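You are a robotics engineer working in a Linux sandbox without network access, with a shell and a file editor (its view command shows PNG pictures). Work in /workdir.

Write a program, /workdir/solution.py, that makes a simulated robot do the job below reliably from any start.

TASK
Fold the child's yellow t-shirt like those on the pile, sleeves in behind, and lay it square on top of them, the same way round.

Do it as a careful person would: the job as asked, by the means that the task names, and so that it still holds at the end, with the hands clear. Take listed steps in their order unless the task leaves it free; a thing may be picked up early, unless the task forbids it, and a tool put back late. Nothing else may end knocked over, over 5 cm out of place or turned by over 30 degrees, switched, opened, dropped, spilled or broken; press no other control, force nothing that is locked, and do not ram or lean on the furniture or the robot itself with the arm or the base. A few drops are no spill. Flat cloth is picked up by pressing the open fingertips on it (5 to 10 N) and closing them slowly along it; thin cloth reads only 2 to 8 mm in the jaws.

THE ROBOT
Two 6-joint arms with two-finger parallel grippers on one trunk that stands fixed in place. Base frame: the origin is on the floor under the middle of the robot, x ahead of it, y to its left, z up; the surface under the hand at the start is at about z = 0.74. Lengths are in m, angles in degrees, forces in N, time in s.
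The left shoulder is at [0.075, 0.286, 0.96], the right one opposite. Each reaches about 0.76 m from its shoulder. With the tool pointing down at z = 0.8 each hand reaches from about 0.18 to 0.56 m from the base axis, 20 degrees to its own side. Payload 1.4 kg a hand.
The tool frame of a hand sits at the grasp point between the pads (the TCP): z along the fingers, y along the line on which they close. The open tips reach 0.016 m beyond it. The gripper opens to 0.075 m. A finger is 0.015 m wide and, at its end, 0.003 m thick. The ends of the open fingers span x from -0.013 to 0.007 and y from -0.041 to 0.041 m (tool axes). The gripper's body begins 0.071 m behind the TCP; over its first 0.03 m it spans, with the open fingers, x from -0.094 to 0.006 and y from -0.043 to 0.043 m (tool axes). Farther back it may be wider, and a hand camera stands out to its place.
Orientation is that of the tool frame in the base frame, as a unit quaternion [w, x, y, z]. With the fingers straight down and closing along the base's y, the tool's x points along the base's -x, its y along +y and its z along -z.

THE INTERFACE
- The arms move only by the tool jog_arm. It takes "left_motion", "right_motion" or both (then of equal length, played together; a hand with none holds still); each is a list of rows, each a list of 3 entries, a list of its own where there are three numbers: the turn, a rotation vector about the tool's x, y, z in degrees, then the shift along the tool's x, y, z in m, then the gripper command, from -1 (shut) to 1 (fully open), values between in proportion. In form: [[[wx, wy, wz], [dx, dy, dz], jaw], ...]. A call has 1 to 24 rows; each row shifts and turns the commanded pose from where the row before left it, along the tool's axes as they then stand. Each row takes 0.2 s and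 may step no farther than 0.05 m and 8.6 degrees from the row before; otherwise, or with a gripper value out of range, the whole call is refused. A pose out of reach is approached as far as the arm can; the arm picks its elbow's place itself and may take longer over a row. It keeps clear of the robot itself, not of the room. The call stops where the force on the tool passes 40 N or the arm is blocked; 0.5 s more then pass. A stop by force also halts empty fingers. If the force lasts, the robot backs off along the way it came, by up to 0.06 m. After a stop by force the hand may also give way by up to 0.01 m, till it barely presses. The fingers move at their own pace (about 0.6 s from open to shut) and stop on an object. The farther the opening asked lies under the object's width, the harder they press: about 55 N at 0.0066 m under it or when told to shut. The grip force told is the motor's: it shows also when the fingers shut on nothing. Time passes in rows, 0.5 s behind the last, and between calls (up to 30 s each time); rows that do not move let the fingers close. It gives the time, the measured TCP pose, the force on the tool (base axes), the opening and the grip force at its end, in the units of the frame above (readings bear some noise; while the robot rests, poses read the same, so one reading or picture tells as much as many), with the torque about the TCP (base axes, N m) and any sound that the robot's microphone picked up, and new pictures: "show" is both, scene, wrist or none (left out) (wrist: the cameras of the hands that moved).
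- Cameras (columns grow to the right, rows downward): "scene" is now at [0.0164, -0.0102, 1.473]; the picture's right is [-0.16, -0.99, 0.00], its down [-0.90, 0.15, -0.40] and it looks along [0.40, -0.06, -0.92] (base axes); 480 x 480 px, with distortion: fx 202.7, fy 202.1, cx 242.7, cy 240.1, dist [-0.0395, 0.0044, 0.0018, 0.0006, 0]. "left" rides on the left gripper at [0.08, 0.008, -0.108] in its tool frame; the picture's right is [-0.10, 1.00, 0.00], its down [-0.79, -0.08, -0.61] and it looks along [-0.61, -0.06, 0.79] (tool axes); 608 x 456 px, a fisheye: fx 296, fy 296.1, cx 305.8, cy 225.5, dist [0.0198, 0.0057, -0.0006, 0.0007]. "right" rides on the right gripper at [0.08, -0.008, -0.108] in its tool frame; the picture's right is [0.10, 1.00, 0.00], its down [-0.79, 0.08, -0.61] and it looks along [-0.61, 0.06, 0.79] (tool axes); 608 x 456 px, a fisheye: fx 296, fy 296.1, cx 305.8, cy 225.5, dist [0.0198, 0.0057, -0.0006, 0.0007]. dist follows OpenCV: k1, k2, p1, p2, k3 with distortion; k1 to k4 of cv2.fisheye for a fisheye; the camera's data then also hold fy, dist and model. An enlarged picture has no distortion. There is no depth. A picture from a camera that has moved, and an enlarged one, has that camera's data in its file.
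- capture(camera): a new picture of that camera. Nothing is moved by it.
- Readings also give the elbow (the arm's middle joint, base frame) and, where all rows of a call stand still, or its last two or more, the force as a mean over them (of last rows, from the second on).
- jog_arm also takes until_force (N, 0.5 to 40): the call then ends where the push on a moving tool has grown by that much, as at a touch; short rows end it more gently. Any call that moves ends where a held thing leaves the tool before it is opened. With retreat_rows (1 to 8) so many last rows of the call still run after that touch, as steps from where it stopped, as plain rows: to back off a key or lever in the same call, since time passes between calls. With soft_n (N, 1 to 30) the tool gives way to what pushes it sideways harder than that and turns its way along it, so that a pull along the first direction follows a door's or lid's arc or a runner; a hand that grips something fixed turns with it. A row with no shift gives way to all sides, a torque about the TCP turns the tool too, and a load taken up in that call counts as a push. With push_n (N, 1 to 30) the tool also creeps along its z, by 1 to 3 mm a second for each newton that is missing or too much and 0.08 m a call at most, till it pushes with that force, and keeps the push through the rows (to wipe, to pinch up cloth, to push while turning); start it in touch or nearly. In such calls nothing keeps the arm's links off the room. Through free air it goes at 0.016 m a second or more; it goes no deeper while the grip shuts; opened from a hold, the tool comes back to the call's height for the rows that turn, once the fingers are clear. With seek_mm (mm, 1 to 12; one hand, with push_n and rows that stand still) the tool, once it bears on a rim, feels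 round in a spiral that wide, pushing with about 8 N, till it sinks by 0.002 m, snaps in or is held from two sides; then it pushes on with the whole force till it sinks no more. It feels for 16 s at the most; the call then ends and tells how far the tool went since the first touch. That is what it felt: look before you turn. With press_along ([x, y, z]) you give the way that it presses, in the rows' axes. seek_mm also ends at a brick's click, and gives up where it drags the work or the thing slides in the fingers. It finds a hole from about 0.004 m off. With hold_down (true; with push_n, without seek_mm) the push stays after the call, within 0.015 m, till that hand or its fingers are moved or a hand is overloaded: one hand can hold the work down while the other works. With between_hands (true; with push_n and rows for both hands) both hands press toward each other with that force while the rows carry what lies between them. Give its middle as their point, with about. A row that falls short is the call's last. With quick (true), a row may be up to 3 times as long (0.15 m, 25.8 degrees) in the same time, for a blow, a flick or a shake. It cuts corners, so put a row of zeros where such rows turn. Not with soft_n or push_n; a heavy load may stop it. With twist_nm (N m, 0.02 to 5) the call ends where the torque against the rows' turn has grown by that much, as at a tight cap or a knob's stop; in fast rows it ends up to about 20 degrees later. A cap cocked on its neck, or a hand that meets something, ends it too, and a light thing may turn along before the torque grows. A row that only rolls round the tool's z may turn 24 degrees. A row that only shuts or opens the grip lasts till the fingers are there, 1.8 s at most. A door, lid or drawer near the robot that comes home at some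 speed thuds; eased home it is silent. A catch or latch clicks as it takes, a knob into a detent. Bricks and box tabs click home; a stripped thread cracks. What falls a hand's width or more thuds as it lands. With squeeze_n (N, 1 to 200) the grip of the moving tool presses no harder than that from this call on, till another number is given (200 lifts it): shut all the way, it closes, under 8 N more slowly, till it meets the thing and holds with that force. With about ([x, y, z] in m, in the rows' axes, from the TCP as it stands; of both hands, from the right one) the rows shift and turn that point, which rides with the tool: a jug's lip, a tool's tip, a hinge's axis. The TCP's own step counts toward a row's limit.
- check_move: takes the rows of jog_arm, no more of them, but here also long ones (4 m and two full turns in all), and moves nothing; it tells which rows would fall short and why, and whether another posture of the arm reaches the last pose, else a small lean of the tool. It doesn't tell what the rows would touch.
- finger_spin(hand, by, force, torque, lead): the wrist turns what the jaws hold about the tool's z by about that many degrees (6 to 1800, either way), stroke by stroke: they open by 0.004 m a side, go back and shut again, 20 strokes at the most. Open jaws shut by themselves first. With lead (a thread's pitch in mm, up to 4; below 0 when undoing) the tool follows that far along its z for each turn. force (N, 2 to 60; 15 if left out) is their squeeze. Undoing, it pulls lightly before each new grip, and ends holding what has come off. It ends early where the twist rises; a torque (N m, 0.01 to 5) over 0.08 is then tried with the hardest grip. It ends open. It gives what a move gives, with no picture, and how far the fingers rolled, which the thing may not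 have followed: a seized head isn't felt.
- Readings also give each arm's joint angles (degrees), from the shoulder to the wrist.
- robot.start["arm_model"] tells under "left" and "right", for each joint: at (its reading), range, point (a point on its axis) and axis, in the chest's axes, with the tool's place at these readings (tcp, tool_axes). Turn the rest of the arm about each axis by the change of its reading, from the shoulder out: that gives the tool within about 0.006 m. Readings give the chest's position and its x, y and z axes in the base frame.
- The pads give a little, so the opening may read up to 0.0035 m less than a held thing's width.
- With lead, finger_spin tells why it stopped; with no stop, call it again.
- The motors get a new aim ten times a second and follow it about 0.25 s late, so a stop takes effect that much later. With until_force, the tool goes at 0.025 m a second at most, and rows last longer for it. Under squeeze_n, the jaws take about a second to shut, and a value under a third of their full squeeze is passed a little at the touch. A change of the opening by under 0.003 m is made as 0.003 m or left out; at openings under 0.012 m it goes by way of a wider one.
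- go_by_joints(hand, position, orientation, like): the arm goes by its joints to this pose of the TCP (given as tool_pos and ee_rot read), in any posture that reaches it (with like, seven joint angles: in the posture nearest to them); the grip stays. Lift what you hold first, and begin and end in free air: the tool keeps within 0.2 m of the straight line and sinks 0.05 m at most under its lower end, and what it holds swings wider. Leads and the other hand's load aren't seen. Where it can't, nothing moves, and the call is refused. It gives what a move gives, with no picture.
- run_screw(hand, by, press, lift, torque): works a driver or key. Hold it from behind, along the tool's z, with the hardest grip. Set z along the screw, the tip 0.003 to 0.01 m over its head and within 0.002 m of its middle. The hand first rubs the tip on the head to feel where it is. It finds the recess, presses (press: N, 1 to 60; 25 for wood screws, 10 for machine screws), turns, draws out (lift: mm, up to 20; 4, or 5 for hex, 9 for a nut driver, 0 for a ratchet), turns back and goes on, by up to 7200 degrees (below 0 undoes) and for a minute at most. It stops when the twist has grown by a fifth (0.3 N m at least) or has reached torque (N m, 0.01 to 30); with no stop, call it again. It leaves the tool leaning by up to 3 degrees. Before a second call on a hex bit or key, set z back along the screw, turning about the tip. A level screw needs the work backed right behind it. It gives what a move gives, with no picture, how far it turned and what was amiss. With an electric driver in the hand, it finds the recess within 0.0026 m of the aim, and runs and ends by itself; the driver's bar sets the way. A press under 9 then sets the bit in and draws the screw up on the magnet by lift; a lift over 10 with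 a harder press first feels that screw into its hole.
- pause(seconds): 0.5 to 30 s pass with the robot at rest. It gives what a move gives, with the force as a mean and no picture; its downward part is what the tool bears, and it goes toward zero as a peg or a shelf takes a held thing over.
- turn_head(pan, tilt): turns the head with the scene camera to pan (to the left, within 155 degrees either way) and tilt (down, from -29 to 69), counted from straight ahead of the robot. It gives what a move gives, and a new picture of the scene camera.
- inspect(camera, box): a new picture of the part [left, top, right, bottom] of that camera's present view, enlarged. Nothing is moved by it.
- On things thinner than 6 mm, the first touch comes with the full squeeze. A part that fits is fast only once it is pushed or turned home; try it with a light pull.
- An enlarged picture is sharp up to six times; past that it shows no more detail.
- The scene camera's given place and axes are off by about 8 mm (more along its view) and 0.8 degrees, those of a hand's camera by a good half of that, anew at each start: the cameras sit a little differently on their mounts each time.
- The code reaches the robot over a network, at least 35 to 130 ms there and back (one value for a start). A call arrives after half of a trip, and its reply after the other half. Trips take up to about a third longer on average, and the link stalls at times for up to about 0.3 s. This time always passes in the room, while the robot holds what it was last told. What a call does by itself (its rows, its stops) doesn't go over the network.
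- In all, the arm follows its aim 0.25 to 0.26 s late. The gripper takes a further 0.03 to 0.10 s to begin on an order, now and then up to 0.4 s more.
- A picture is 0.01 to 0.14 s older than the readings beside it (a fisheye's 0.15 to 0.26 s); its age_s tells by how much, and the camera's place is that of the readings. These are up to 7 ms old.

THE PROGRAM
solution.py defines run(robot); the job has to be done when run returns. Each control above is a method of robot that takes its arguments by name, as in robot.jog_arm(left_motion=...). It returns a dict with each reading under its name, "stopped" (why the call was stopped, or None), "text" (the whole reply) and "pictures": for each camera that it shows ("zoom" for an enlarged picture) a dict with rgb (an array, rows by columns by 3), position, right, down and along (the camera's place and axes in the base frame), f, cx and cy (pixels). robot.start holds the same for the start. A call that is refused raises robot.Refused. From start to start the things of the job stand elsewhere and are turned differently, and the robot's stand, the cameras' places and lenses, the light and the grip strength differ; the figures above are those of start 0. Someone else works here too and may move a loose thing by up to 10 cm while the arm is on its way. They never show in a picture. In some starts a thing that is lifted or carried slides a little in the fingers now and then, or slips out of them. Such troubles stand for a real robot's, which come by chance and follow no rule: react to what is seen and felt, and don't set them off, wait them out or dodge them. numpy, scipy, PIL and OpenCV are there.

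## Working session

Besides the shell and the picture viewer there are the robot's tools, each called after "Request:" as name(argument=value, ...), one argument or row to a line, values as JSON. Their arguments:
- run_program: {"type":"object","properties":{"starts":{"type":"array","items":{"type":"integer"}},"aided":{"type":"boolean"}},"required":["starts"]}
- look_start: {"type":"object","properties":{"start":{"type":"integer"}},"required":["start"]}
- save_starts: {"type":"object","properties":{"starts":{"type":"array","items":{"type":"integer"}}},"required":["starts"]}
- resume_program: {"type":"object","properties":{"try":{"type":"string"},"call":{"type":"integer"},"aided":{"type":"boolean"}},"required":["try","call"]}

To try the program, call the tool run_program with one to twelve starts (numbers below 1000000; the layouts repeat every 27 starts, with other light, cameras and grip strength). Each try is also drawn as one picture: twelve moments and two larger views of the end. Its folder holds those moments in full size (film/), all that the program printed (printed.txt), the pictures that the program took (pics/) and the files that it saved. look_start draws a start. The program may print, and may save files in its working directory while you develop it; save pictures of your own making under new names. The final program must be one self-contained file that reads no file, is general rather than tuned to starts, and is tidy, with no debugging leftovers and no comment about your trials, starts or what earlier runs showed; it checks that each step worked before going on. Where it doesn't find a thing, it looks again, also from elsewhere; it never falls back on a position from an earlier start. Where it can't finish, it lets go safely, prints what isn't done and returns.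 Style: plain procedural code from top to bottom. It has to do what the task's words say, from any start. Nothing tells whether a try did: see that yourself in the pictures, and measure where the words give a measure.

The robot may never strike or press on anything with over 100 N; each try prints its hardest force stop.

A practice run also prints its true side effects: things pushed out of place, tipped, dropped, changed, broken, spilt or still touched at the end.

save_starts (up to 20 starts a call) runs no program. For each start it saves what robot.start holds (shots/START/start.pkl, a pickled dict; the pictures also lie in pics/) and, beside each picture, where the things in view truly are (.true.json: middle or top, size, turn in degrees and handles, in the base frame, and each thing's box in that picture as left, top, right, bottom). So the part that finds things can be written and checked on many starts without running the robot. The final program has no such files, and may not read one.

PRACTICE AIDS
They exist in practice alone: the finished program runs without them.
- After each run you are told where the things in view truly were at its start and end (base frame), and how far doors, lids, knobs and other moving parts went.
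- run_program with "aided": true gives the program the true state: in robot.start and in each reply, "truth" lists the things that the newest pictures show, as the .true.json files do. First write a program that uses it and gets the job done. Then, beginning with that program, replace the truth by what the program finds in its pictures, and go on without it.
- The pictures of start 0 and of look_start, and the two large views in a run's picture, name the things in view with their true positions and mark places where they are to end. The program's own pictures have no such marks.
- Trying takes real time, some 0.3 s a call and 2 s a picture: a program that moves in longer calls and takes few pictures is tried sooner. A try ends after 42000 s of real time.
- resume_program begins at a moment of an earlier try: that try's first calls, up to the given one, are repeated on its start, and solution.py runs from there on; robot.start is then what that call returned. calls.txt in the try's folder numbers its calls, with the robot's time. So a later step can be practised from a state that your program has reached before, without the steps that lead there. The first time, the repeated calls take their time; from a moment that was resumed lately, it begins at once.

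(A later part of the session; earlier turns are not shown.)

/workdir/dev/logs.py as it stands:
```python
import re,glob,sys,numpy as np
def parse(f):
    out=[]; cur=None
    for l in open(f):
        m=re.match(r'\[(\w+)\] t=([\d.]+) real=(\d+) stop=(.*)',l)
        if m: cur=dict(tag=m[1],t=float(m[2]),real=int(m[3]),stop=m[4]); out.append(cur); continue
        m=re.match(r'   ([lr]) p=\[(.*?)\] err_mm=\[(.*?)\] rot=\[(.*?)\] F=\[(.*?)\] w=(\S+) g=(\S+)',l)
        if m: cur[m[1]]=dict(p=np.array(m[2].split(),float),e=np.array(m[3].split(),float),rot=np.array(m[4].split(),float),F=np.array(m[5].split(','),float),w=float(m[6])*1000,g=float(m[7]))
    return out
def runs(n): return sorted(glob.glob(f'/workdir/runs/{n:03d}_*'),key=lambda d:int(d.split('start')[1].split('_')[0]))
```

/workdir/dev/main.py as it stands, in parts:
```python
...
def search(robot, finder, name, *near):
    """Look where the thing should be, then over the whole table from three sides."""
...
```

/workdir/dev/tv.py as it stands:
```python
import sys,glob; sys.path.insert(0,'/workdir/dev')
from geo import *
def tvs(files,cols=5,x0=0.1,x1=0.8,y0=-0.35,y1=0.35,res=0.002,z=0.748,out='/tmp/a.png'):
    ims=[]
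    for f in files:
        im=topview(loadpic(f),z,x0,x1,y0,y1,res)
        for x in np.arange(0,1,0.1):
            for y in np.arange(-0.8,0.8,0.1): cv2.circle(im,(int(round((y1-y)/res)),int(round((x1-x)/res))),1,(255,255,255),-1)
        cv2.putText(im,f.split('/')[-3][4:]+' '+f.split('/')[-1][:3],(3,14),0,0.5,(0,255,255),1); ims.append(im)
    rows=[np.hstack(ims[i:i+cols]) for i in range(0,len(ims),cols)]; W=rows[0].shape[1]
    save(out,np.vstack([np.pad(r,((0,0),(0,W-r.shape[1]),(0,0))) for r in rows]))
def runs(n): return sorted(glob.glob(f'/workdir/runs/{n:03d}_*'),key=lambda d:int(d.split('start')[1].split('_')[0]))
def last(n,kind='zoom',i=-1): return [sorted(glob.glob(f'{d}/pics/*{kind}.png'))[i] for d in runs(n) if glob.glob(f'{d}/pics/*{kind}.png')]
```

Request:
run_program(
  starts=[0,3,5,9,10,11,14,17,18,19,23,24],
)

```text
start 0: the program ran to its end; ended at 213 s after 103 calls; force stops 0; side effects: none; picture: runs/025_start0/film.png
truly, at the start (base frame, m): yellow t-shirt middle [0.4, -0.06, 0.742], its own corners (two of the hem, then the upper outer ends) [[0.169, 0.107, 0.742], [0.168, -0.226, 0.742], [0.514, -0.313, 0.743], [0.515, 0.192, 0.743]], the middle of its top edge [0.603, -0.06, 0.742], 100% lying open
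truly, at the end (base frame, m): yellow t-shirt middle [0.389, -0.506, 0.788], its own corners (two of the hem, then the upper outer ends) [[0.384, -0.413, 0.757], [0.44, -0.474, 0.789], [0.446, -0.457, 0.783], [0.465, -0.504, 0.796]], the middle of its top edge [0.524, -0.48, 0.783], 33% lying open; folded teal t-shirt middle [0.421, -0.522, 0.771], turned -79.0 degrees

start 3: the program ran to its end; ended at 165 s after 83 calls; force stops 0; side effects: tee pile was pushed out of place; picture: runs/025_start3/film.png
truly, at the start (base frame, m): yellow t-shirt middle [0.488, -0.017, 0.742], its own corners (two of the hem, then the upper outer ends) [[0.255, 0.147, 0.742], [0.258, -0.186, 0.742], [0.605, -0.268, 0.743], [0.6, 0.237, 0.743]], the middle of its top edge [0.691, -0.015, 0.742], 100% lying open; folded teal t-shirt middle [0.354, -0.462, 0.771], turned -87.0 degrees; folded white t-shirt middle [0.365, -0.457, 0.75], turned -90.0 degrees
truly, at the end (base frame, m): yellow t-shirt middle [0.38, 0.257, 0.747], its own corners (two of the hem, then the upper outer ends) [[0.324, 0.031, 0.742], [0.399, 0.04, 0.742], [0.327, 0.363, 0.741], [0.408, 0.383, 0.746]], the middle of its top edge [0.398, 0.451, 0.742], 54% lying open
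FAIL the pile doesn't come into line with the shirt

start 5: the program ran to its end; ended at 159 s after 83 calls; force stops 0; side effects: tee pile was pushed out of place; picture: runs/025_start5/film.png
truly, at the start (base frame, m): yellow t-shirt middle [0.438, -0.013, 0.742], its own corners (two of the hem, then the upper outer ends) [[0.196, 0.137, 0.742], [0.219, -0.195, 0.742], [0.57, -0.256, 0.743], [0.535, 0.247, 0.743]], the middle of its top edge [0.64, 0.002, 0.742], 100% lying open; folded teal t-shirt middle [0.441, -0.393, 0.771], turned -65.0 degrees; folded white t-shirt middle [0.448, -0.387, 0.75], turned -68.0 degrees
truly, at the end (base frame, m): yellow t-shirt middle [0.383, 0.281, 0.747], its own corners (two of the hem, then the upper outer ends) [[0.324, 0.056, 0.742], [0.4, 0.064, 0.742], [0.339, 0.388, 0.741], [0.408, 0.391, 0.745]], the middle of its top edge [0.402, 0.476, 0.742], 55% lying open
FAIL the pile doesn't come into line with the shirt

start 9: the program ran to its end; ended at 166 s after 83 calls; force stops 0; side effects: tee pile was pushed out of place; picture: runs/025_start9/film.png
truly, at the start (base frame, m): yellow t-shirt middle [0.429, 0.023, 0.742], its own corners (two of the hem, then the upper outer ends) [[0.193, 0.184, 0.742], [0.202, -0.149, 0.742], [0.55, -0.226, 0.743], [0.537, 0.279, 0.743]], the middle of its top edge [0.632, 0.029, 0.742], 100% lying open; folded teal t-shirt middle [0.392, -0.407, 0.771], turned -94.0 degrees; folded white t-shirt middle [0.402, -0.408, 0.75], turned -97.0 degrees
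truly, at the end (base frame, m): yellow t-shirt middle [0.378, 0.274, 0.747], its own corners (two of the hem, then the upper outer ends) [[0.311, 0.058, 0.742], [0.405, 0.057, 0.742], [0.34, 0.37, 0.741], [0.406, 0.384, 0.745]], the middle of its top edge [0.412, 0.47, 0.742], 56% lying open
FAIL the pile doesn't come into line with the shirt

start 10: the program ran to its end; ended at 173 s after 77 calls; force stops 0; side effects: tee pile was pushed out of place; tee pile was pushed out of place; picture: runs/025_start10/film.png
truly, at the start (base frame, m): yellow t-shirt middle [0.556, 0.097, 0.742], its own corners (two of the hem, then the upper outer ends) [[0.318, 0.254, 0.742], [0.332, -0.078, 0.742], [0.681, -0.15, 0.743], [0.66, 0.354, 0.742]], the middle of its top edge [0.759, 0.106, 0.742], 100% lying open; folded teal t-shirt middle [0.554, -0.328, 0.771], turned -111.0 degrees; folded white t-shirt middle [0.563, -0.325, 0.75], turned -114.0 degrees
truly, at the end (base frame, m): yellow t-shirt middle [0.401, 0.263, 0.747], its own corners (two of the hem, then the upper outer ends) [[0.309, 0.05, 0.742], [0.415, 0.036, 0.742], [0.392, 0.354, 0.741], [0.456, 0.372, 0.745]], the middle of its top edge [0.416, 0.459, 0.742], 56% lying open
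FAIL the pile doesn't come into line with the shirt

start 11: the program ran to its end; ended at 197 s after 85 calls; force stops 1, the hardest at 43 N; side effects: tee pile was pushed out of place; picture: runs/025_start11/film.png
truly, at the start (base frame, m): yellow t-shirt middle [0.444, -0.122, 0.742], its own corners (two of the hem, then the upper outer ends) [[0.21, 0.041, 0.742], [0.215, -0.292, 0.742], [0.562, -0.373, 0.743], [0.555, 0.132, 0.743]], the middle of its top edge [0.647, -0.119, 0.742], 100% lying open; folded teal t-shirt middle [0.414, -0.578, 0.771], turned -70.0 degrees; folded white t-shirt middle [0.423, -0.569, 0.75], turned -72.0 degrees
truly, at the end (base frame, m): yellow t-shirt middle [0.384, 0.262, 0.747], its own corners (two of the hem, then the upper outer ends) [[0.309, 0.036, 0.742], [0.419, 0.033, 0.742], [0.342, 0.375, 0.741], [0.417, 0.382, 0.746]], the middle of its top edge [0.39, 0.457, 0.742], 56% lying open
FAIL the pile doesn't come into line with the shirt

start 14: the program ran to its end; ended at 195 s after 84 calls; force stops 0; side effects: tee pile was pushed out of place; picture: runs/025_start14/film.png
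truly, at the start (base frame, m): yellow t-shirt middle [0.443, 0.071, 0.742], its own corners (two of the hem, then the upper outer ends) [[0.217, 0.244, 0.742], [0.207, -0.089, 0.742], [0.55, -0.185, 0.743], [0.564, 0.32, 0.743]], the middle of its top edge [0.646, 0.065, 0.742], 100% lying open; folded teal t-shirt middle [0.434, -0.3, 0.771], turned -87.0 degrees; folded white t-shirt middle [0.445, -0.294, 0.75], turned -90.0 degrees
truly, at the end (base frame, m): yellow t-shirt middle [0.419, -0.292, 0.791], its own corners (two of the hem, then the upper outer ends) [[0.517, -0.227, 0.788], [0.457, -0.405, 0.772], [0.485, -0.288, 0.789], [0.456, -0.304, 0.791]], the middle of its top edge [0.549, -0.296, 0.783], 35% lying open

start 17: the program ran to its end; ended at 179 s after 84 calls; force stops 1, the hardest at 40 N; side effects: tee pile was pushed out of place; tee pile was pushed out of place; picture: runs/025_start17/film.png
truly, at the start (base frame, m): yellow t-shirt middle [0.509, -0.107, 0.742], its own corners (two of the hem, then the upper outer ends) [[0.292, 0.078, 0.742], [0.265, -0.254, 0.742], [0.603, -0.367, 0.743], [0.644, 0.136, 0.743]], the middle of its top edge [0.711, -0.123, 0.742], 100% lying open; folded teal t-shirt middle [0.529, -0.51, 0.771], turned -82.0 degrees; folded white t-shirt middle [0.54, -0.5, 0.75], turned -84.0 degrees
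truly, at the end (base frame, m): yellow t-shirt middle [0.319, 0.107, 0.742], its own corners (two of the hem, then the upper outer ends) [[0.243, -0.008, 0.604], [0.265, -0.093, 0.742], [0.321, 0.204, 0.741], [0.374, 0.193, 0.745]], the middle of its top edge [0.46, 0.241, 0.747], 42% lying open
FAIL the pile doesn't come into line with the shirt

start 18: the program ran to its end; ended at 174 s after 83 calls; force stops 0; side effects: tee pile was pushed out of place; picture: runs/025_start18/film.png
truly, at the start (base frame, m): yellow t-shirt middle [0.512, -0.112, 0.742], its own corners (two of the hem, then the upper outer ends) [[0.287, 0.063, 0.742], [0.275, -0.27, 0.742], [0.617, -0.369, 0.743], [0.636, 0.136, 0.743]], the middle of its top edge [0.715, -0.12, 0.742], 100% lying open; folded teal t-shirt middle [0.532, -0.52, 0.771], turned -110.0 degrees; folded white t-shirt middle [0.541, -0.518, 0.75], turned -112.0 degrees
truly, at the end (base frame, m): yellow t-shirt middle [0.377, 0.252, 0.748], its own corners (two of the hem, then the upper outer ends) [[0.338, 0.038, 0.742], [0.396, 0.034, 0.743], [0.311, 0.339, 0.741], [0.399, 0.362, 0.746]], the middle of its top edge [0.424, 0.444, 0.742], 52% lying open
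FAIL the pile doesn't come into line with the shirt

start 19: the program ran to its end; ended at 202 s after 84 calls; force stops 1, the hardest at 41 N; side effects: tee pile was pushed out of place; picture: runs/025_start19/film.png
truly, at the start (base frame, m): yellow t-shirt middle [0.477, 0.081, 0.742], its own corners (two of the hem, then the upper outer ends) [[0.243, 0.244, 0.742], [0.248, -0.088, 0.742], [0.595, -0.169, 0.743], [0.588, 0.335, 0.743]], the middle of its top edge [0.68, 0.084, 0.742], 100% lying open; folded teal t-shirt middle [0.538, -0.354, 0.771], turned -65.0 degrees; folded white t-shirt middle [0.545, -0.348, 0.75], turned -68.0 degrees
truly, at the end (base frame, m): yellow t-shirt middle [0.443, -0.101, 0.784], its own corners (two of the hem, then the upper outer ends) [[0.426, -0.014, 0.742], [0.546, -0.075, 0.756], [0.505, -0.064, 0.77], [0.437, -0.034, 0.787]], the middle of its top edge [0.494, -0.038, 0.742], 30% lying open; folded teal t-shirt middle [0.427, -0.16, 0.771], turned -29.0 degrees; folded white t-shirt middle [0.438, -0.162, 0.75], turned -32.0 degrees
FAIL the left arm can't reach [ 0.29 -0.09  0.78]

start 23: the program ran to its end; ended at 82 s after 44 calls; force stops 1, the hardest at 62 N; side effects: tee pile was pushed out of place; tee pile was pushed out of place; picture: runs/025_start23/film.png
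truly, at the start (base frame, m): yellow t-shirt middle [0.484, 0.096, 0.742], its own corners (two of the hem, then the upper outer ends) [[0.258, 0.27, 0.742], [0.247, -0.062, 0.742], [0.59, -0.16, 0.743], [0.607, 0.344, 0.743]], the middle of its top edge [0.687, 0.089, 0.742], 100% lying open; folded teal t-shirt middle [0.366, -0.262, 0.771], turned -80.0 degrees; folded white t-shirt middle [0.377, -0.25, 0.75], turned -83.0 degrees
truly, at the end (base frame, m): yellow t-shirt middle [0.364, 0.191, 0.748], its own corners (two of the hem, then the upper outer ends) [[0.332, -0.005, 0.742], [0.425, -0.02, 0.742], [0.367, 0.276, 0.741], [0.391, 0.316, 0.75]], the middle of its top edge [0.336, 0.372, 0.742], 54% lying open; folded white t-shirt middle [0.455, -0.15, 0.75], turned -64.0 degrees; folded teal t-shirt middle [0.484, -0.113, 0.771], turned -71.0 degrees
FAIL a move ended short (no way there)

start 24: the program ran to its end; ended at 327 s after 151 calls; force stops 0; side effects: tee pile was pushed out of place; tee pile was pushed out of place; picture: runs/025_start24/film.png
truly, at the start (base frame, m): yellow t-shirt middle [0.409, -0.022, 0.742], its own corners (two of the hem, then the upper outer ends) [[0.174, 0.139, 0.742], [0.182, -0.193, 0.742], [0.53, -0.271, 0.743], [0.518, 0.233, 0.743]], the middle of its top edge [0.612, -0.017, 0.742], 100% lying open; folded teal t-shirt middle [0.411, -0.443, 0.771], turned -114.0 degrees; folded white t-shirt middle [0.42, -0.438, 0.75], turned -116.0 degrees
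truly, at the end (base frame, m): yellow t-shirt middle [0.489, -0.253, 0.791], its own corners (two of the hem, then the upper outer ends) [[0.547, -0.177, 0.798], [0.571, -0.258, 0.79], [0.527, -0.201, 0.802], [0.524, -0.261, 0.799]], the middle of its top edge [0.586, -0.181, 0.783], 28% lying open
FAIL the pile isn't back in its place
```

```bash
cd /workdir; cat > dev/sl.py <<'EOF'
# short log: python3 dev/sl.py RUN START [regex]
import sys,re
t=open(f'/workdir/runs/{int(sys.argv[1]):03d}_start{sys.argv[2]}/log.txt').read()
t=re.sub(r'FAIL.*?(Unfinished|Error)',r'\n#FAIL ',t,flags=re.S)
t=re.sub(r' real=\d+|jog_arm |<run| t=None','',t); t=re.sub(r'\s+',' ',t).replace('[ ','[').replace(' ]',']')
for l in t.split('#'):
    if len(sys.argv)<4 or re.search(sys.argv[3],l): print(l[:int(sys.argv[4]) if len(sys.argv)>4 else 330])
EOF
cat > dev/piles.py <<'EOF'
import sys,re,glob
sys.path.insert(0,'/workdir/dev')
from logs import runs
for d in runs(int(sys.argv[1])):
    o=[]
    for l in open(d+'/log.txt'):
        m=re.search(r"> (find_pile|find_loaded_pile) \{'middle': \[(.*?), (.*?)\], 'heading': (.*?),",l)
        if m: o.append(f"({float(m[2])*1000:.0f},{float(m[3])*1000:.0f},{float(m[4]):.0f})")
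        m=re.search(r"> (carry|push)_pile \('goal', array\(\[(.*?),(.*?)\]\), (.*?)\)",l)
        if m: o.append(f"{m[1][0].upper()}>{float(m[2])*1000:.0f},{float(m[3])*1000:.0f},{m[4]}")
        if 'STOP' in l: o.append('STOP')
        if 'TEXT' in l and o: o.append('short')
        if 'pinch<take<fold_onto' in l and o[-1]!='FOLD': o.append('FOLD')
    print(d.split('start')[1]+':',' '.join(o))
EOF
python3 dev/piles.py 25; grep -h "^END" runs/025_*/log.txt | tr '\n' ' '
cat > /tmp/t.py <<'EOF'
import sys; sys.path.insert(0,'/workdir/dev')
from tv import *
tvs([sorted(glob.glob(d+'/pics/*zoom.png'))[1] for d in runs(25)],6,0.17,0.6,-0.06,0.54,0.002)
EOF
python3 /tmp/t.py
```

```text
0: (405,-522,11) P>406,-252,-1 (390,-259,5) C>405,-150,54 (396,-167,57) C>373,-96,91 (381,-105,83) C>373,-96,88 (380,-103,87) FOLD (369,-112,90) C>405,-150,44 (391,-163,47) C>406,-252,-6 (425,-248,-11) C>406,-252,0 (425,-244,-6) P>405,-519,10 (408,-502,17)
3: (355,-460,3) P>381,-251,-6 (374,-252,-5) C>405,-150,54 (409,-146,47) C>365,-121,91 (367,-121,92) C>365,-121,86 (367,-121,92) C>365,-121,86 (367,-121,92) C>365,-121,86 (367,-121,92) C>365,-121,86 (367,-121,92) C>365,-121,86 (367,-120,90)
5: (437,-394,27) P>412,-248,0 (403,-254,0) C>405,-150,54 (399,-148,50) C>357,-94,90 (390,-100,83) C>357,-94,87 (389,-102,83) C>357,-94,87 (389,-103,83) C>357,-94,87 (389,-102,83) C>357,-94,87 (389,-101,83) C>357,-94,87 (389,-102,83)
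9: (392,-410,-2) P>400,-251,-2 (398,-261,0) C>405,-150,54 (393,-156,48) C>348,-100,89 (366,-106,90) C>348,-100,85 (366,-104,90) C>348,-100,85 (366,-103,90) C>348,-100,85 (366,-101,90) C>348,-100,85 (366,-101,90) C>348,-100,85 (366,-101,90)
10: (536,-319,-23) short P>553,-251,-7 (560,-256,-5) C>420,-216,-5 (553,-253,-13) C>420,-213,-13 (536,-247,-17) C>420,-207,-17 (493,-231,-22) C>420,-191,-22 (484,-221,-27) C>420,-181,-27 (453,-192,-28) C>405,-150,54 (451,-137,34) C>405,-150,54 (427,-131,43)
11: (402,-594,21) P>401,-246,-2 (413,-264,0) C>405,-150,54 (425,-142,36) STOP C>405,-150,54 (431,-149,35) C>405,-150,54 (430,-145,34) C>405,-150,54 (426,-146,37) C>405,-150,54 (427,-146,37) C>405,-150,54 (429,-148,37) C>405,-150,54 (429,-144,35)
14: (425,-311,2) P>422,-251,3 (424,-269,4) C>405,-150,54 (405,-157,45) C>356,-110,90 (358,-127,85) FOLD short (362,-146,90) C>405,-150,44 (402,-178,45) C>422,-251,-2 (433,-261,-1) P>428,-311,-5 (431,-307,-5)
17: (528,-486,9) P>464,-255,11 (503,-236,2) C>420,-196,2 (479,-209,-14) C>420,-169,-14 (459,-183,-28) STOP C>405,-150,54 (497,-131,16) C>420,-91,16 (480,-97,0) C>420,-57,0 (451,-66,-13) C>405,-150,54 (435,-146,52) C>367,-94,93 (421,-85,83)
18: (530,-546,-18) P>479,-246,14 (558,-261,-14) C>420,-221,-14 (553,-258,-13) C>420,-218,-13 (552,-258,-14) C>420,-218,-14 (552,-260,-14) C>420,-220,-14 (551,-261,-12) C>420,-221,-12 (551,-261,-12) C>420,-221,-12 (549,-263,-10) C>420,-223,-10 (549,-263,-11)
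19: (533,-372,25) P>488,-250,16 (509,-275,17) C>420,-235,17 (459,-251,6) C>405,-150,54 (431,-154,49) C>389,-116,93 (406,-133,92) C>389,-116,88 (395,-131,90) FOLD short FOLD (394,-183,86) STOP C>405,-150,44 (421,-146,60)
23: (350,-257,10) STOP short C>405,-150,54 (480,-137,35) short short short short short short
24: (416,-465,-24) P>427,-248,4 (420,-277,8) C>405,-150,54 (405,-187,57) C>360,-133,87 (361,-158,82) C>360,-133,84 (362,-161,87) C>360,-133,84 (363,-156,84) C>360,-133,84 (359,-159,87) C>360,-133,84 (354,-152,84) FOLD (354,-170,81) C>405,-150,44 (391,-177,50) C>427,-248,-1 (468,-200,25) C>427,-248,1 (471,-212,27) C>427,-248,1 (500,-230,38) C>427,-248,0 (517,-239,45) C>427,-248,-1 (505,-246,29) C>427,-248,1 (515,-252,31) C>427,-248,1
END 213.0 3272 END 172.8 2286 END 196.5 2398 END 194.3 3508 END 178.9 2378 END 173.6 2261 END 201.6 3502 END 82.1 1748 END 327.0 4231 END 164.2 2320 END 158.6 1979 END 165.6 2182 
```

View /tmp/a.png

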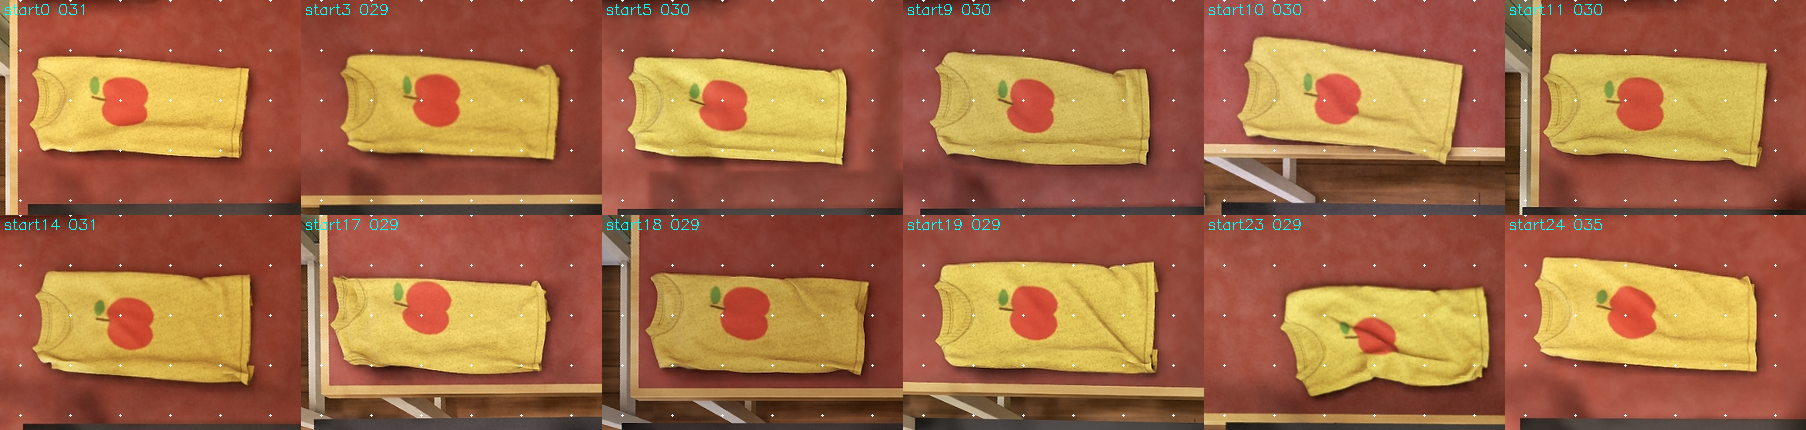

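```bash
cd /workdir && wc -l dev/main.py && sed -n 1,380p dev/main.py
```

```text
729 dev/main.py
"""Fold the yellow t-shirt like those on the pile and lay it on top of them.

1. The shirt is lifted along one side-fold line and laid down crosswise with a
   reversal, which puts both sleeves behind and leaves a strip, face up.
2. The pile stands beyond the left arm's reach, so it is slid in line with the
   strip, its collar end just below the strip's hem.
3. The strip is taken at its middle and drawn low over its own hem onto the
   pile, which halves it with the collar on top.
4. The pile is slid back to where it stood.

Headings are in degrees from the base's x; a garment's heading runs from its hem
to its collar. A place on the table is a pair (xy, heading).
"""
import cv2
import numpy as np
from scipy.ndimage import map_coordinates
from scipy.optimize import least_squares
from scipy.spatial.transform import Rotation

HANDS = ("left", "right")
SIDE = {"left": 1, "right": -1}
UP = np.array([0.0, 0.0, 1.0])
TIP = np.array([-0.003, 0.0, 0.016])  # middle of the fingertips, tool frame
EYE = np.array([0.08, 0.0, -0.108])   # the hand's camera, tool frame
FULL = 0.075                          # widest opening
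TABLE = 0.742                         # height of cloth lying flat
PILE_TOP = 0.782
PUSH_HEIGHT = 0.752                   # fingertips level with the pile's lowest shirt
LANE = 85.0                           # heading of the strip
BOTH_LAYERS = 0.0027                  # least opening with front and back in the jaws
EMPTY = 0.0008

# Half of the shirt's pattern: distance from the hem, distance from the middle.
PATTERN = np.array([[0, .1665], [.257, .1665], [.249, .203], [.343, .259], [.408, .150],
                    [.438, .068], [.452, .054], [.440, .035], [.436, 0]])

# Grid on which pictures are laid out as seen from above.
CELL = 0.002
CORNER = np.array([0.05, -0.86])
GRID = np.stack(np.mgrid[:480, :860], -1) * CELL + CORNER

now = {}  # the latest readings, and the opening last asked of each hand
T = dict(vn=0.100, vf=0.106, uf=0.395, more=0.010, back=0.205, hrev=0.19, gap=0.04, inside=0.008, w=0.05,
         h=0.11, bias=0.0, short=0.014, hend=0.028, prof=None, between=True, level=1.0, push=8, tilt=25)


class Unfinished(Exception):
    """A step of the job could not be done."""


# ---------------------------------------------------------------- geometry

def axes(heading):
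    """Unit vectors along a heading and to the left of it."""
    c, s = np.cos(np.radians(heading)), np.sin(np.radians(heading))
    return np.array([c, s]), np.array([-s, c])


def bearing(vector):
    return np.degrees(np.arctan2(vector[1], vector[0]))


def wrap(angle, period=360):
    return (angle + period / 2) % period - period / 2


def at(xy, z):
    return np.array([xy[0], xy[1], z])


def tipped(tilt, toward):
    """Rotation that leans downward fingers by tilt toward a heading."""
    return Rotation.from_rotvec(-np.radians(tilt) * at(axes(toward)[1], 0)).as_matrix()


def aim(yaw, tilt=0, toward=None):
    """Fingers down, closing across yaw, then leaned (toward yaw unless told)."""
    down = Rotation.from_euler("z", yaw, degrees=True).as_matrix() @ np.diag([-1.0, 1.0, -1.0])
    return tipped(tilt, yaw if toward is None else toward) @ down


def shoulder(hand):
    return np.array([0.06, 0.3 * SIDE[hand], 0.96])


def in_reach(hand, position, turn):
    """Whether the arm gets there with room left in every joint, its camera clear of the stand."""
    eye = position + turn @ EYE
    if eye[0] < 0.203 and eye[2] < 0.876:
        return False
    upper, fore, cuff = 0.264, 0.252, 0.074
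    wrist = position + turn @ [-0.044, 0, -0.166] - shoulder(hand)
    out, across = (at(a, 0) for a in axes(bearing(wrist)))
    fingers = turn[:, 2]
    pitch = np.arctan2(fingers @ out, -fingers[2])
    r, z = wrist @ out - 0.02 - cuff * np.sin(pitch), wrist[2] + cuff * np.cos(pitch)
    span = np.hypot(r, z)
    if not 0.15 < span < 0.503:
        return False
    lift = np.arctan2(r, z) - np.arccos((upper**2 + span**2 - fore**2) / (2 * upper * span))
    elbow = np.pi + 0.24 - np.arccos((upper**2 + fore**2 - span**2) / (2 * upper * fore))
    unrolled = -np.cos(pitch) * out - np.sin(pitch) * UP
    roll = np.arctan2(turn[:, 0] @ np.cross(fingers, unrolled), turn[:, 0] @ unrolled)
    joints = np.abs([lift, elbow, np.pi - pitch - lift - elbow, np.arcsin(fingers @ across), roll])
    return bool(np.all(np.degrees(joints) < [112, 171, 84, 84, 114]))


def reaching(hand, position, turn, opening, toward=None):
    """The pose, its fingers leaned as little as the arm needs to get there, and as nearly
    toward a heading as that allows."""
    outward = bearing(position - shoulder(hand))
    aside = 0 if toward is None else wrap(toward - outward)
    for share, most in ((1, 30), (0.7, 30), (0.4, 30), (0, 75)):
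        for tilt in sorted(range(-20, most), key=abs):
            leaned = tipped(tilt, outward + share * aside) @ turn
            if in_reach(hand, position, leaned):
                return position, leaned, opening
    raise Unfinished(f"the {hand} arm can't reach {np.round(position, 2)}")


def pinching(hand, spots, yaw, tilt):
    """The first of the spots that the hand reaches with both fingertips level, as (xy, yaw, tilt),
    its fingers as nearly as asked. Leaned farther, the camera would touch the table."""
    options = [(swing, lean) for swing in range(-30, 71, 5) for lean in range(-15, 44, 2)]
    options.sort(key=lambda option: 0.7 * abs(option[0]) + abs(option[1] - tilt))
    for xy in spots:
        for swing, lean in options:
            turn = aim(yaw + swing, lean)
            if in_reach(hand, at(xy, TABLE) - turn @ TIP, turn):
                return xy, yaw + swing, lean
    raise Unfinished(f"the {hand} arm can't reach the cloth at {np.round(spots[0], 2)}")


def tips_at(hand, point, turn, opening, toward=None):
    """Like reaching, with the middle of the fingertips at the point."""
    turn = reaching(hand, point - turn @ TIP, turn, opening, toward)[1]
    return point - turn @ TIP, turn, opening


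# ---------------------------------------------------------------- moving

def pose(hand):
    w, x, y, z = now[hand + "_ee_rot"]
    return np.array(now[hand + "_tool_pos"]), Rotation.from_quat([x, y, z, w]).as_matrix()


def jog(robot, rows, **options):
    """Play rows for one or both hands. False if they were stopped or fell short."""
    count = len(next(iter(rows.values())))
    for first in range(0, count, 24):
        part = {hand + "_motion": rows[hand][first:first + 24] for hand in rows}
        now.update(robot.jog_arm(**part, **options))
        for hand in rows:
            now[hand + "_asked"] = (part[hand + "_motion"][-1][2] + 1) * FULL / 2
        if now["stopped"] or "out of reach" in now["text"]:
            return False
    return True


def row(opening, turn=(0, 0, 0), shift=(0, 0, 0)):
    return [[float(a) for a in turn], [float(a) for a in shift], float(2 * opening / FULL - 1)]


def rows_through(keys, step):
    """Rows that go straight from key to key, each {hand: (position, turn, opening)}."""
    last = {hand: pose(hand) for hand in keys[0]}
    rows = {hand: [] for hand in keys[0]}
    for key in keys:
        turns = {hand: Rotation.from_matrix(last[hand][1].T @ key[hand][1]) for hand in rows}
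        count = 1 + int(max(max(np.linalg.norm(key[hand][0] - last[hand][0]) / step,
                                np.degrees(turns[hand].magnitude()) / 8) for hand in rows))
        for hand in rows:
            position, turn = last[hand]
            bit = turns[hand].as_rotvec() / count
            for _ in range(count):
                rows[hand].append(row(key[hand][2], np.degrees(bit), turn.T @ (key[hand][0] - position) / count))
                turn = turn @ Rotation.from_rotvec(bit).as_matrix()
            last[hand] = key[hand][:2]
    return rows


def try_move(robot, *keys, step=0.045, **options):
    """Go through the keys, and on to the next one where a row falls short. True if it arrived."""
    for _ in range(4):
        ran = jog(robot, rows_through(keys, step), **options)
        if now["stopped"]:
            return False
        gaps = [max(np.linalg.norm(pose(hand)[0] - key[hand][0]) for hand in key) for key in keys]
        if ran or gaps[-1] < 0.02:
            return gaps[-1] < 0.05
        keys = keys[min(int(np.argmin(gaps)) + 1, len(keys) - 1):]
    return False


def move(robot, *keys, **options):
    if not try_move(robot, *keys, **options):
        raise Unfinished(f"a move ended short ({now['stopped'] or 'no way there'})")


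def set_jaws(robot, hands, opening):
    jog(robot, {hand: [row(opening)] * 2 for hand in hands})


def stand_aside(robot):
    """Raise both hands and park them out of the scene camera's view of the table."""
    raised, parked = {}, {}
    for hand in HANDS:
        side, opening = SIDE[hand], now[hand + "_asked"]
        parked[hand] = np.array([0.15, 0.60 * side, 1.0]), aim(70 * side), opening
        position = pose(hand)[0]
        if np.linalg.norm(position - parked[hand][0]) > 0.15:
            xy = np.clip(position[:2] + [0, 0.1 * side], [0.3, -0.58], [0.45, 0.58])
            raised[hand] = reaching(hand, at(xy, 0.95), aim(bearing(xy - shoulder(hand)[:2])), opening)
        else:
            raised[hand] = parked[hand]
    move(robot, raised, parked, step=0.049)


# ---------------------------------------------------------------- seeing

def lens(camera):
    matrix = [[camera["f"], 0, camera["cx"]], [0, camera.get("fy", camera["f"]), camera["cy"]], [0, 0, 1]]
    basis = np.array([camera["right"], camera["down"], camera["along"]])
    return np.array(matrix, float), np.array(camera.get("dist", np.zeros(5)), float), basis


def pixels_of(camera, points):
    """Where points lie in a scene picture, its slight distortion aside."""
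    matrix, _, basis = lens(camera)
    seen = (points - camera["position"]) @ basis.T @ matrix.T
    return seen[..., :2] / np.maximum(seen[..., 2:], 1e-6)


def rays_of(camera, pixels):
    matrix, dist, basis = lens(camera)
    undistort = cv2.fisheye.undistortPoints if camera.get("model") == "fisheye" else cv2.undistortPoints
    flat = undistort(pixels.astype(float).reshape(-1, 1, 2), matrix, dist).reshape(-1, 2)
    rays = np.c_[flat, np.ones(len(flat))] @ basis
    return rays / np.linalg.norm(rays, axis=1, keepdims=True)


def meet(origin, rays, z):
    """Where rays meet the level z."""
    return origin[:2] + rays[:, :2] * ((z - origin[2]) / np.minimum(rays[:, 2:], -1e-3))


def colours(camera):
    """Masks of the picture, by hues taken against that of the red table top."""
    level = np.log(cv2.GaussianBlur(camera["rgb"], (0, 0), 0.8) + 4.0)
    green, blue = level[..., 1] - level[..., 0], level[..., 2] - level[..., 1]
    lit = level.max(-1) > np.log(35)
    table = lit & (green > -1.0) & (green < -0.48) & (blue > -0.36)
    if table.sum() > 2000:
        green, blue = green - np.median(green[table]), blue - np.median(blue[table])
    else:
        green, blue = green + 0.66, blue + 0.2
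    return {"yellow": lit & (green > 0.27) & (green < 0.75) & (blue < -0.39),
            "teal": lit & (green > 0.78) & (blue > -0.05),
            "red": lit & (green < 0.2) & (blue > -0.25)}


def from_above(camera, mask, z):
    """The mask laid on the grid, as if all it shows were at the level z."""
    pixels = pixels_of(camera, np.dstack([GRID, np.full(GRID.shape[:2], z)])).astype(np.float32)
    return cv2.remap(mask.astype(np.float32), pixels, None, cv2.INTER_LINEAR) > 0.5


def largest(mask, hull=False):
    """The largest patch of a mask, without thin strays and with its holes filled."""
    solid = cv2.morphologyEx(mask.astype(np.uint8), cv2.MORPH_OPEN, np.ones((3, 3)))
    outlines = cv2.findContours(solid, cv2.RETR_EXTERNAL, cv2.CHAIN_APPROX_NONE)[0]
    patch = np.zeros_like(solid)
    if outlines:
        outline = max(outlines, key=cv2.contourArea)
        cv2.drawContours(patch, [cv2.convexHull(outline) if hull else outline], 0, 1, -1)
    return patch > 0


def distances(mask):
    """Distance of each grid cell from the mask's edge, below zero inside."""
    inside, outside = (cv2.distanceTransform(m.astype(np.uint8), cv2.DIST_L2, 0) for m in (mask, ~mask))
    return np.where(mask, 0.5 - inside, outside - 0.5) * CELL


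def distance_at(field, xy):
    return map_coordinates(field, ((xy - CORNER) / CELL).T, order=1, mode="nearest")


def shirt_edge_rays(camera):
    """Rays through the places where yellow borders on red."""
    masks = colours(camera)
    yellow = cv2.morphologyEx(masks["yellow"].astype(np.uint8), cv2.MORPH_OPEN, np.ones((5, 5)))
    rim = (yellow > cv2.erode(yellow, np.ones((3, 3)))) & (cv2.dilate(masks["red"].astype(np.uint8), np.ones((7, 7))) > 0)
    pixels = np.argwhere(rim)[:, ::-1]
    if len(pixels) < 100:
        return np.zeros((0, 3))
    rays = rays_of(camera, pixels[::1 + len(pixels) // 700])
    return rays[rays[:, 2] < -0.25]


def pattern_mask(hem, heading):
    outline = hem + np.vstack([PATTERN, PATTERN[-2::-1] * [1, -1]]) @ np.array(axes(heading))
    cells = np.round((outline - CORNER)[:, ::-1] / CELL * 16).astype(np.int32)
    return cv2.fillPoly(np.zeros(GRID.shape[:2], np.uint8), [cells], 1, shift=4) > 0


def find_shirt(camera):
    """The open shirt, by fitting its pattern to the outline in the picture."""
    masks = colours(camera)
    patch = largest(from_above(camera, masks["yellow"], TABLE))
    if patch.sum() * CELL**2 < 0.1:
        return None
    points = meet(np.array(camera["position"]), shirt_edge_rays(camera), TABLE)
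    points = points[np.abs(distance_at(distances(patch), points)) < 0.008]
    anchor = np.array([0.3, 0.0])
    field = distances(pattern_mask(anchor, 0))

    def misfit(place):
        return distance_at(field, anchor + (points - place[:2]) @ np.array(axes(place[2])).T)

    fits = [least_squares(misfit, [*(GRID[patch].mean(0) - PATTERN[:, 0].max() / 2 * axes(heading)[0]), heading],
                          loss="soft_l1", f_scale=0.003, x_scale=[0.01, 0.01, 2]) for heading in range(-60, 61, 30)]
    best = min(fits, key=lambda fit: fit.cost)
    if np.percentile(np.abs(best.fun), 80) > 0.012:
        return None
    hem, heading = best.x[:2], best.x[2]
    motif = patch & from_above(camera, masks["red"], TABLE)
    return {"hem": hem, "heading": heading, "edges": distances(pattern_mask(hem, heading) & ~motif), "top": TABLE}


def find_strip(camera):
    """The shirt with its sides folded in: its middle line, ends and width."""
    masks, top = colours(camera), TABLE + 0.006
    patch = largest(from_above(camera, masks["yellow"], top))
    points = GRID[patch]
    if len(points) * CELL**2 < 0.05:
        return None
    middle = points.mean(0)
    heading = LANE + wrap(bearing(np.linalg.svd(points - middle, full_matrices=False)[2][0]) - LANE, 180)
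    along, across = np.array(axes(heading)) @ (points - middle).T
    stations = np.linspace(along.min() + 0.03, along.max() - 0.06, 9)
    sides = np.array([np.percentile(across[np.abs(along - s) < 0.01], [1, 99]) for s in stations])
    slope, offset = np.polyfit(stations, sides.mean(1), 1)
    middle, heading = middle + offset * axes(heading)[1], heading + np.degrees(slope)
    along = (points - middle) @ axes(heading)[0]
    hem, length = middle + np.percentile(along, 1) * axes(heading)[0], np.ptp(np.percentile(along, [1, 99.9]))
    motif = patch & from_above(camera, masks["red"], top)
    return {"hem": hem, "heading": heading, "length": length, "widths": np.ptp(sides, axis=1),
            "points": points, "edges": distances(patch & ~motif), "top": top}


def footprint(camera, mask, top):
    """Place and size of a folded shirt. The red motif lies at its folded end."""
    mask = mask & largest(colours(camera)["red"], hull=True)
    cloth = from_above(camera, mask, top)
    patch = largest(cloth, hull=True) & largest(from_above(camera, mask, top - 0.014), hull=True)
    points = GRID[patch]
    if not 0.03 < len(points) * CELL**2 < 0.075:
        return None
    angle = cv2.minAreaRect((points * 1000).astype(np.float32))[2]
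    to_collar = bearing(GRID[patch & cloth].mean(0) - points.mean(0))
    heading = wrap(to_collar + wrap(angle - to_collar, 90))
    frame = np.array(axes(heading))
    low, high = np.percentile(points @ frame.T, [0.5, 99.5], axis=0)
    length, width = high - low + 0.021  # the rounded edges lie outside the flat top
    return {"middle": (low + high) / 2 @ frame, "heading": heading, "length": length, "width": width}


def find_pile(camera):
    return footprint(camera, colours(camera)["teal"], PILE_TOP)


def find_loaded_pile(camera):
    masks = colours(camera)
    cloth = cv2.morphologyEx((masks["teal"] | masks["yellow"]).astype(np.uint8), cv2.MORPH_CLOSE, np.ones((7, 7)))
    return footprint(camera, cloth > 0, PILE_TOP + 0.008)


def look(robot, middle=(0.45, -0.1), radius=0.72):
    """An enlarged scene picture of a stretch of the table."""
```

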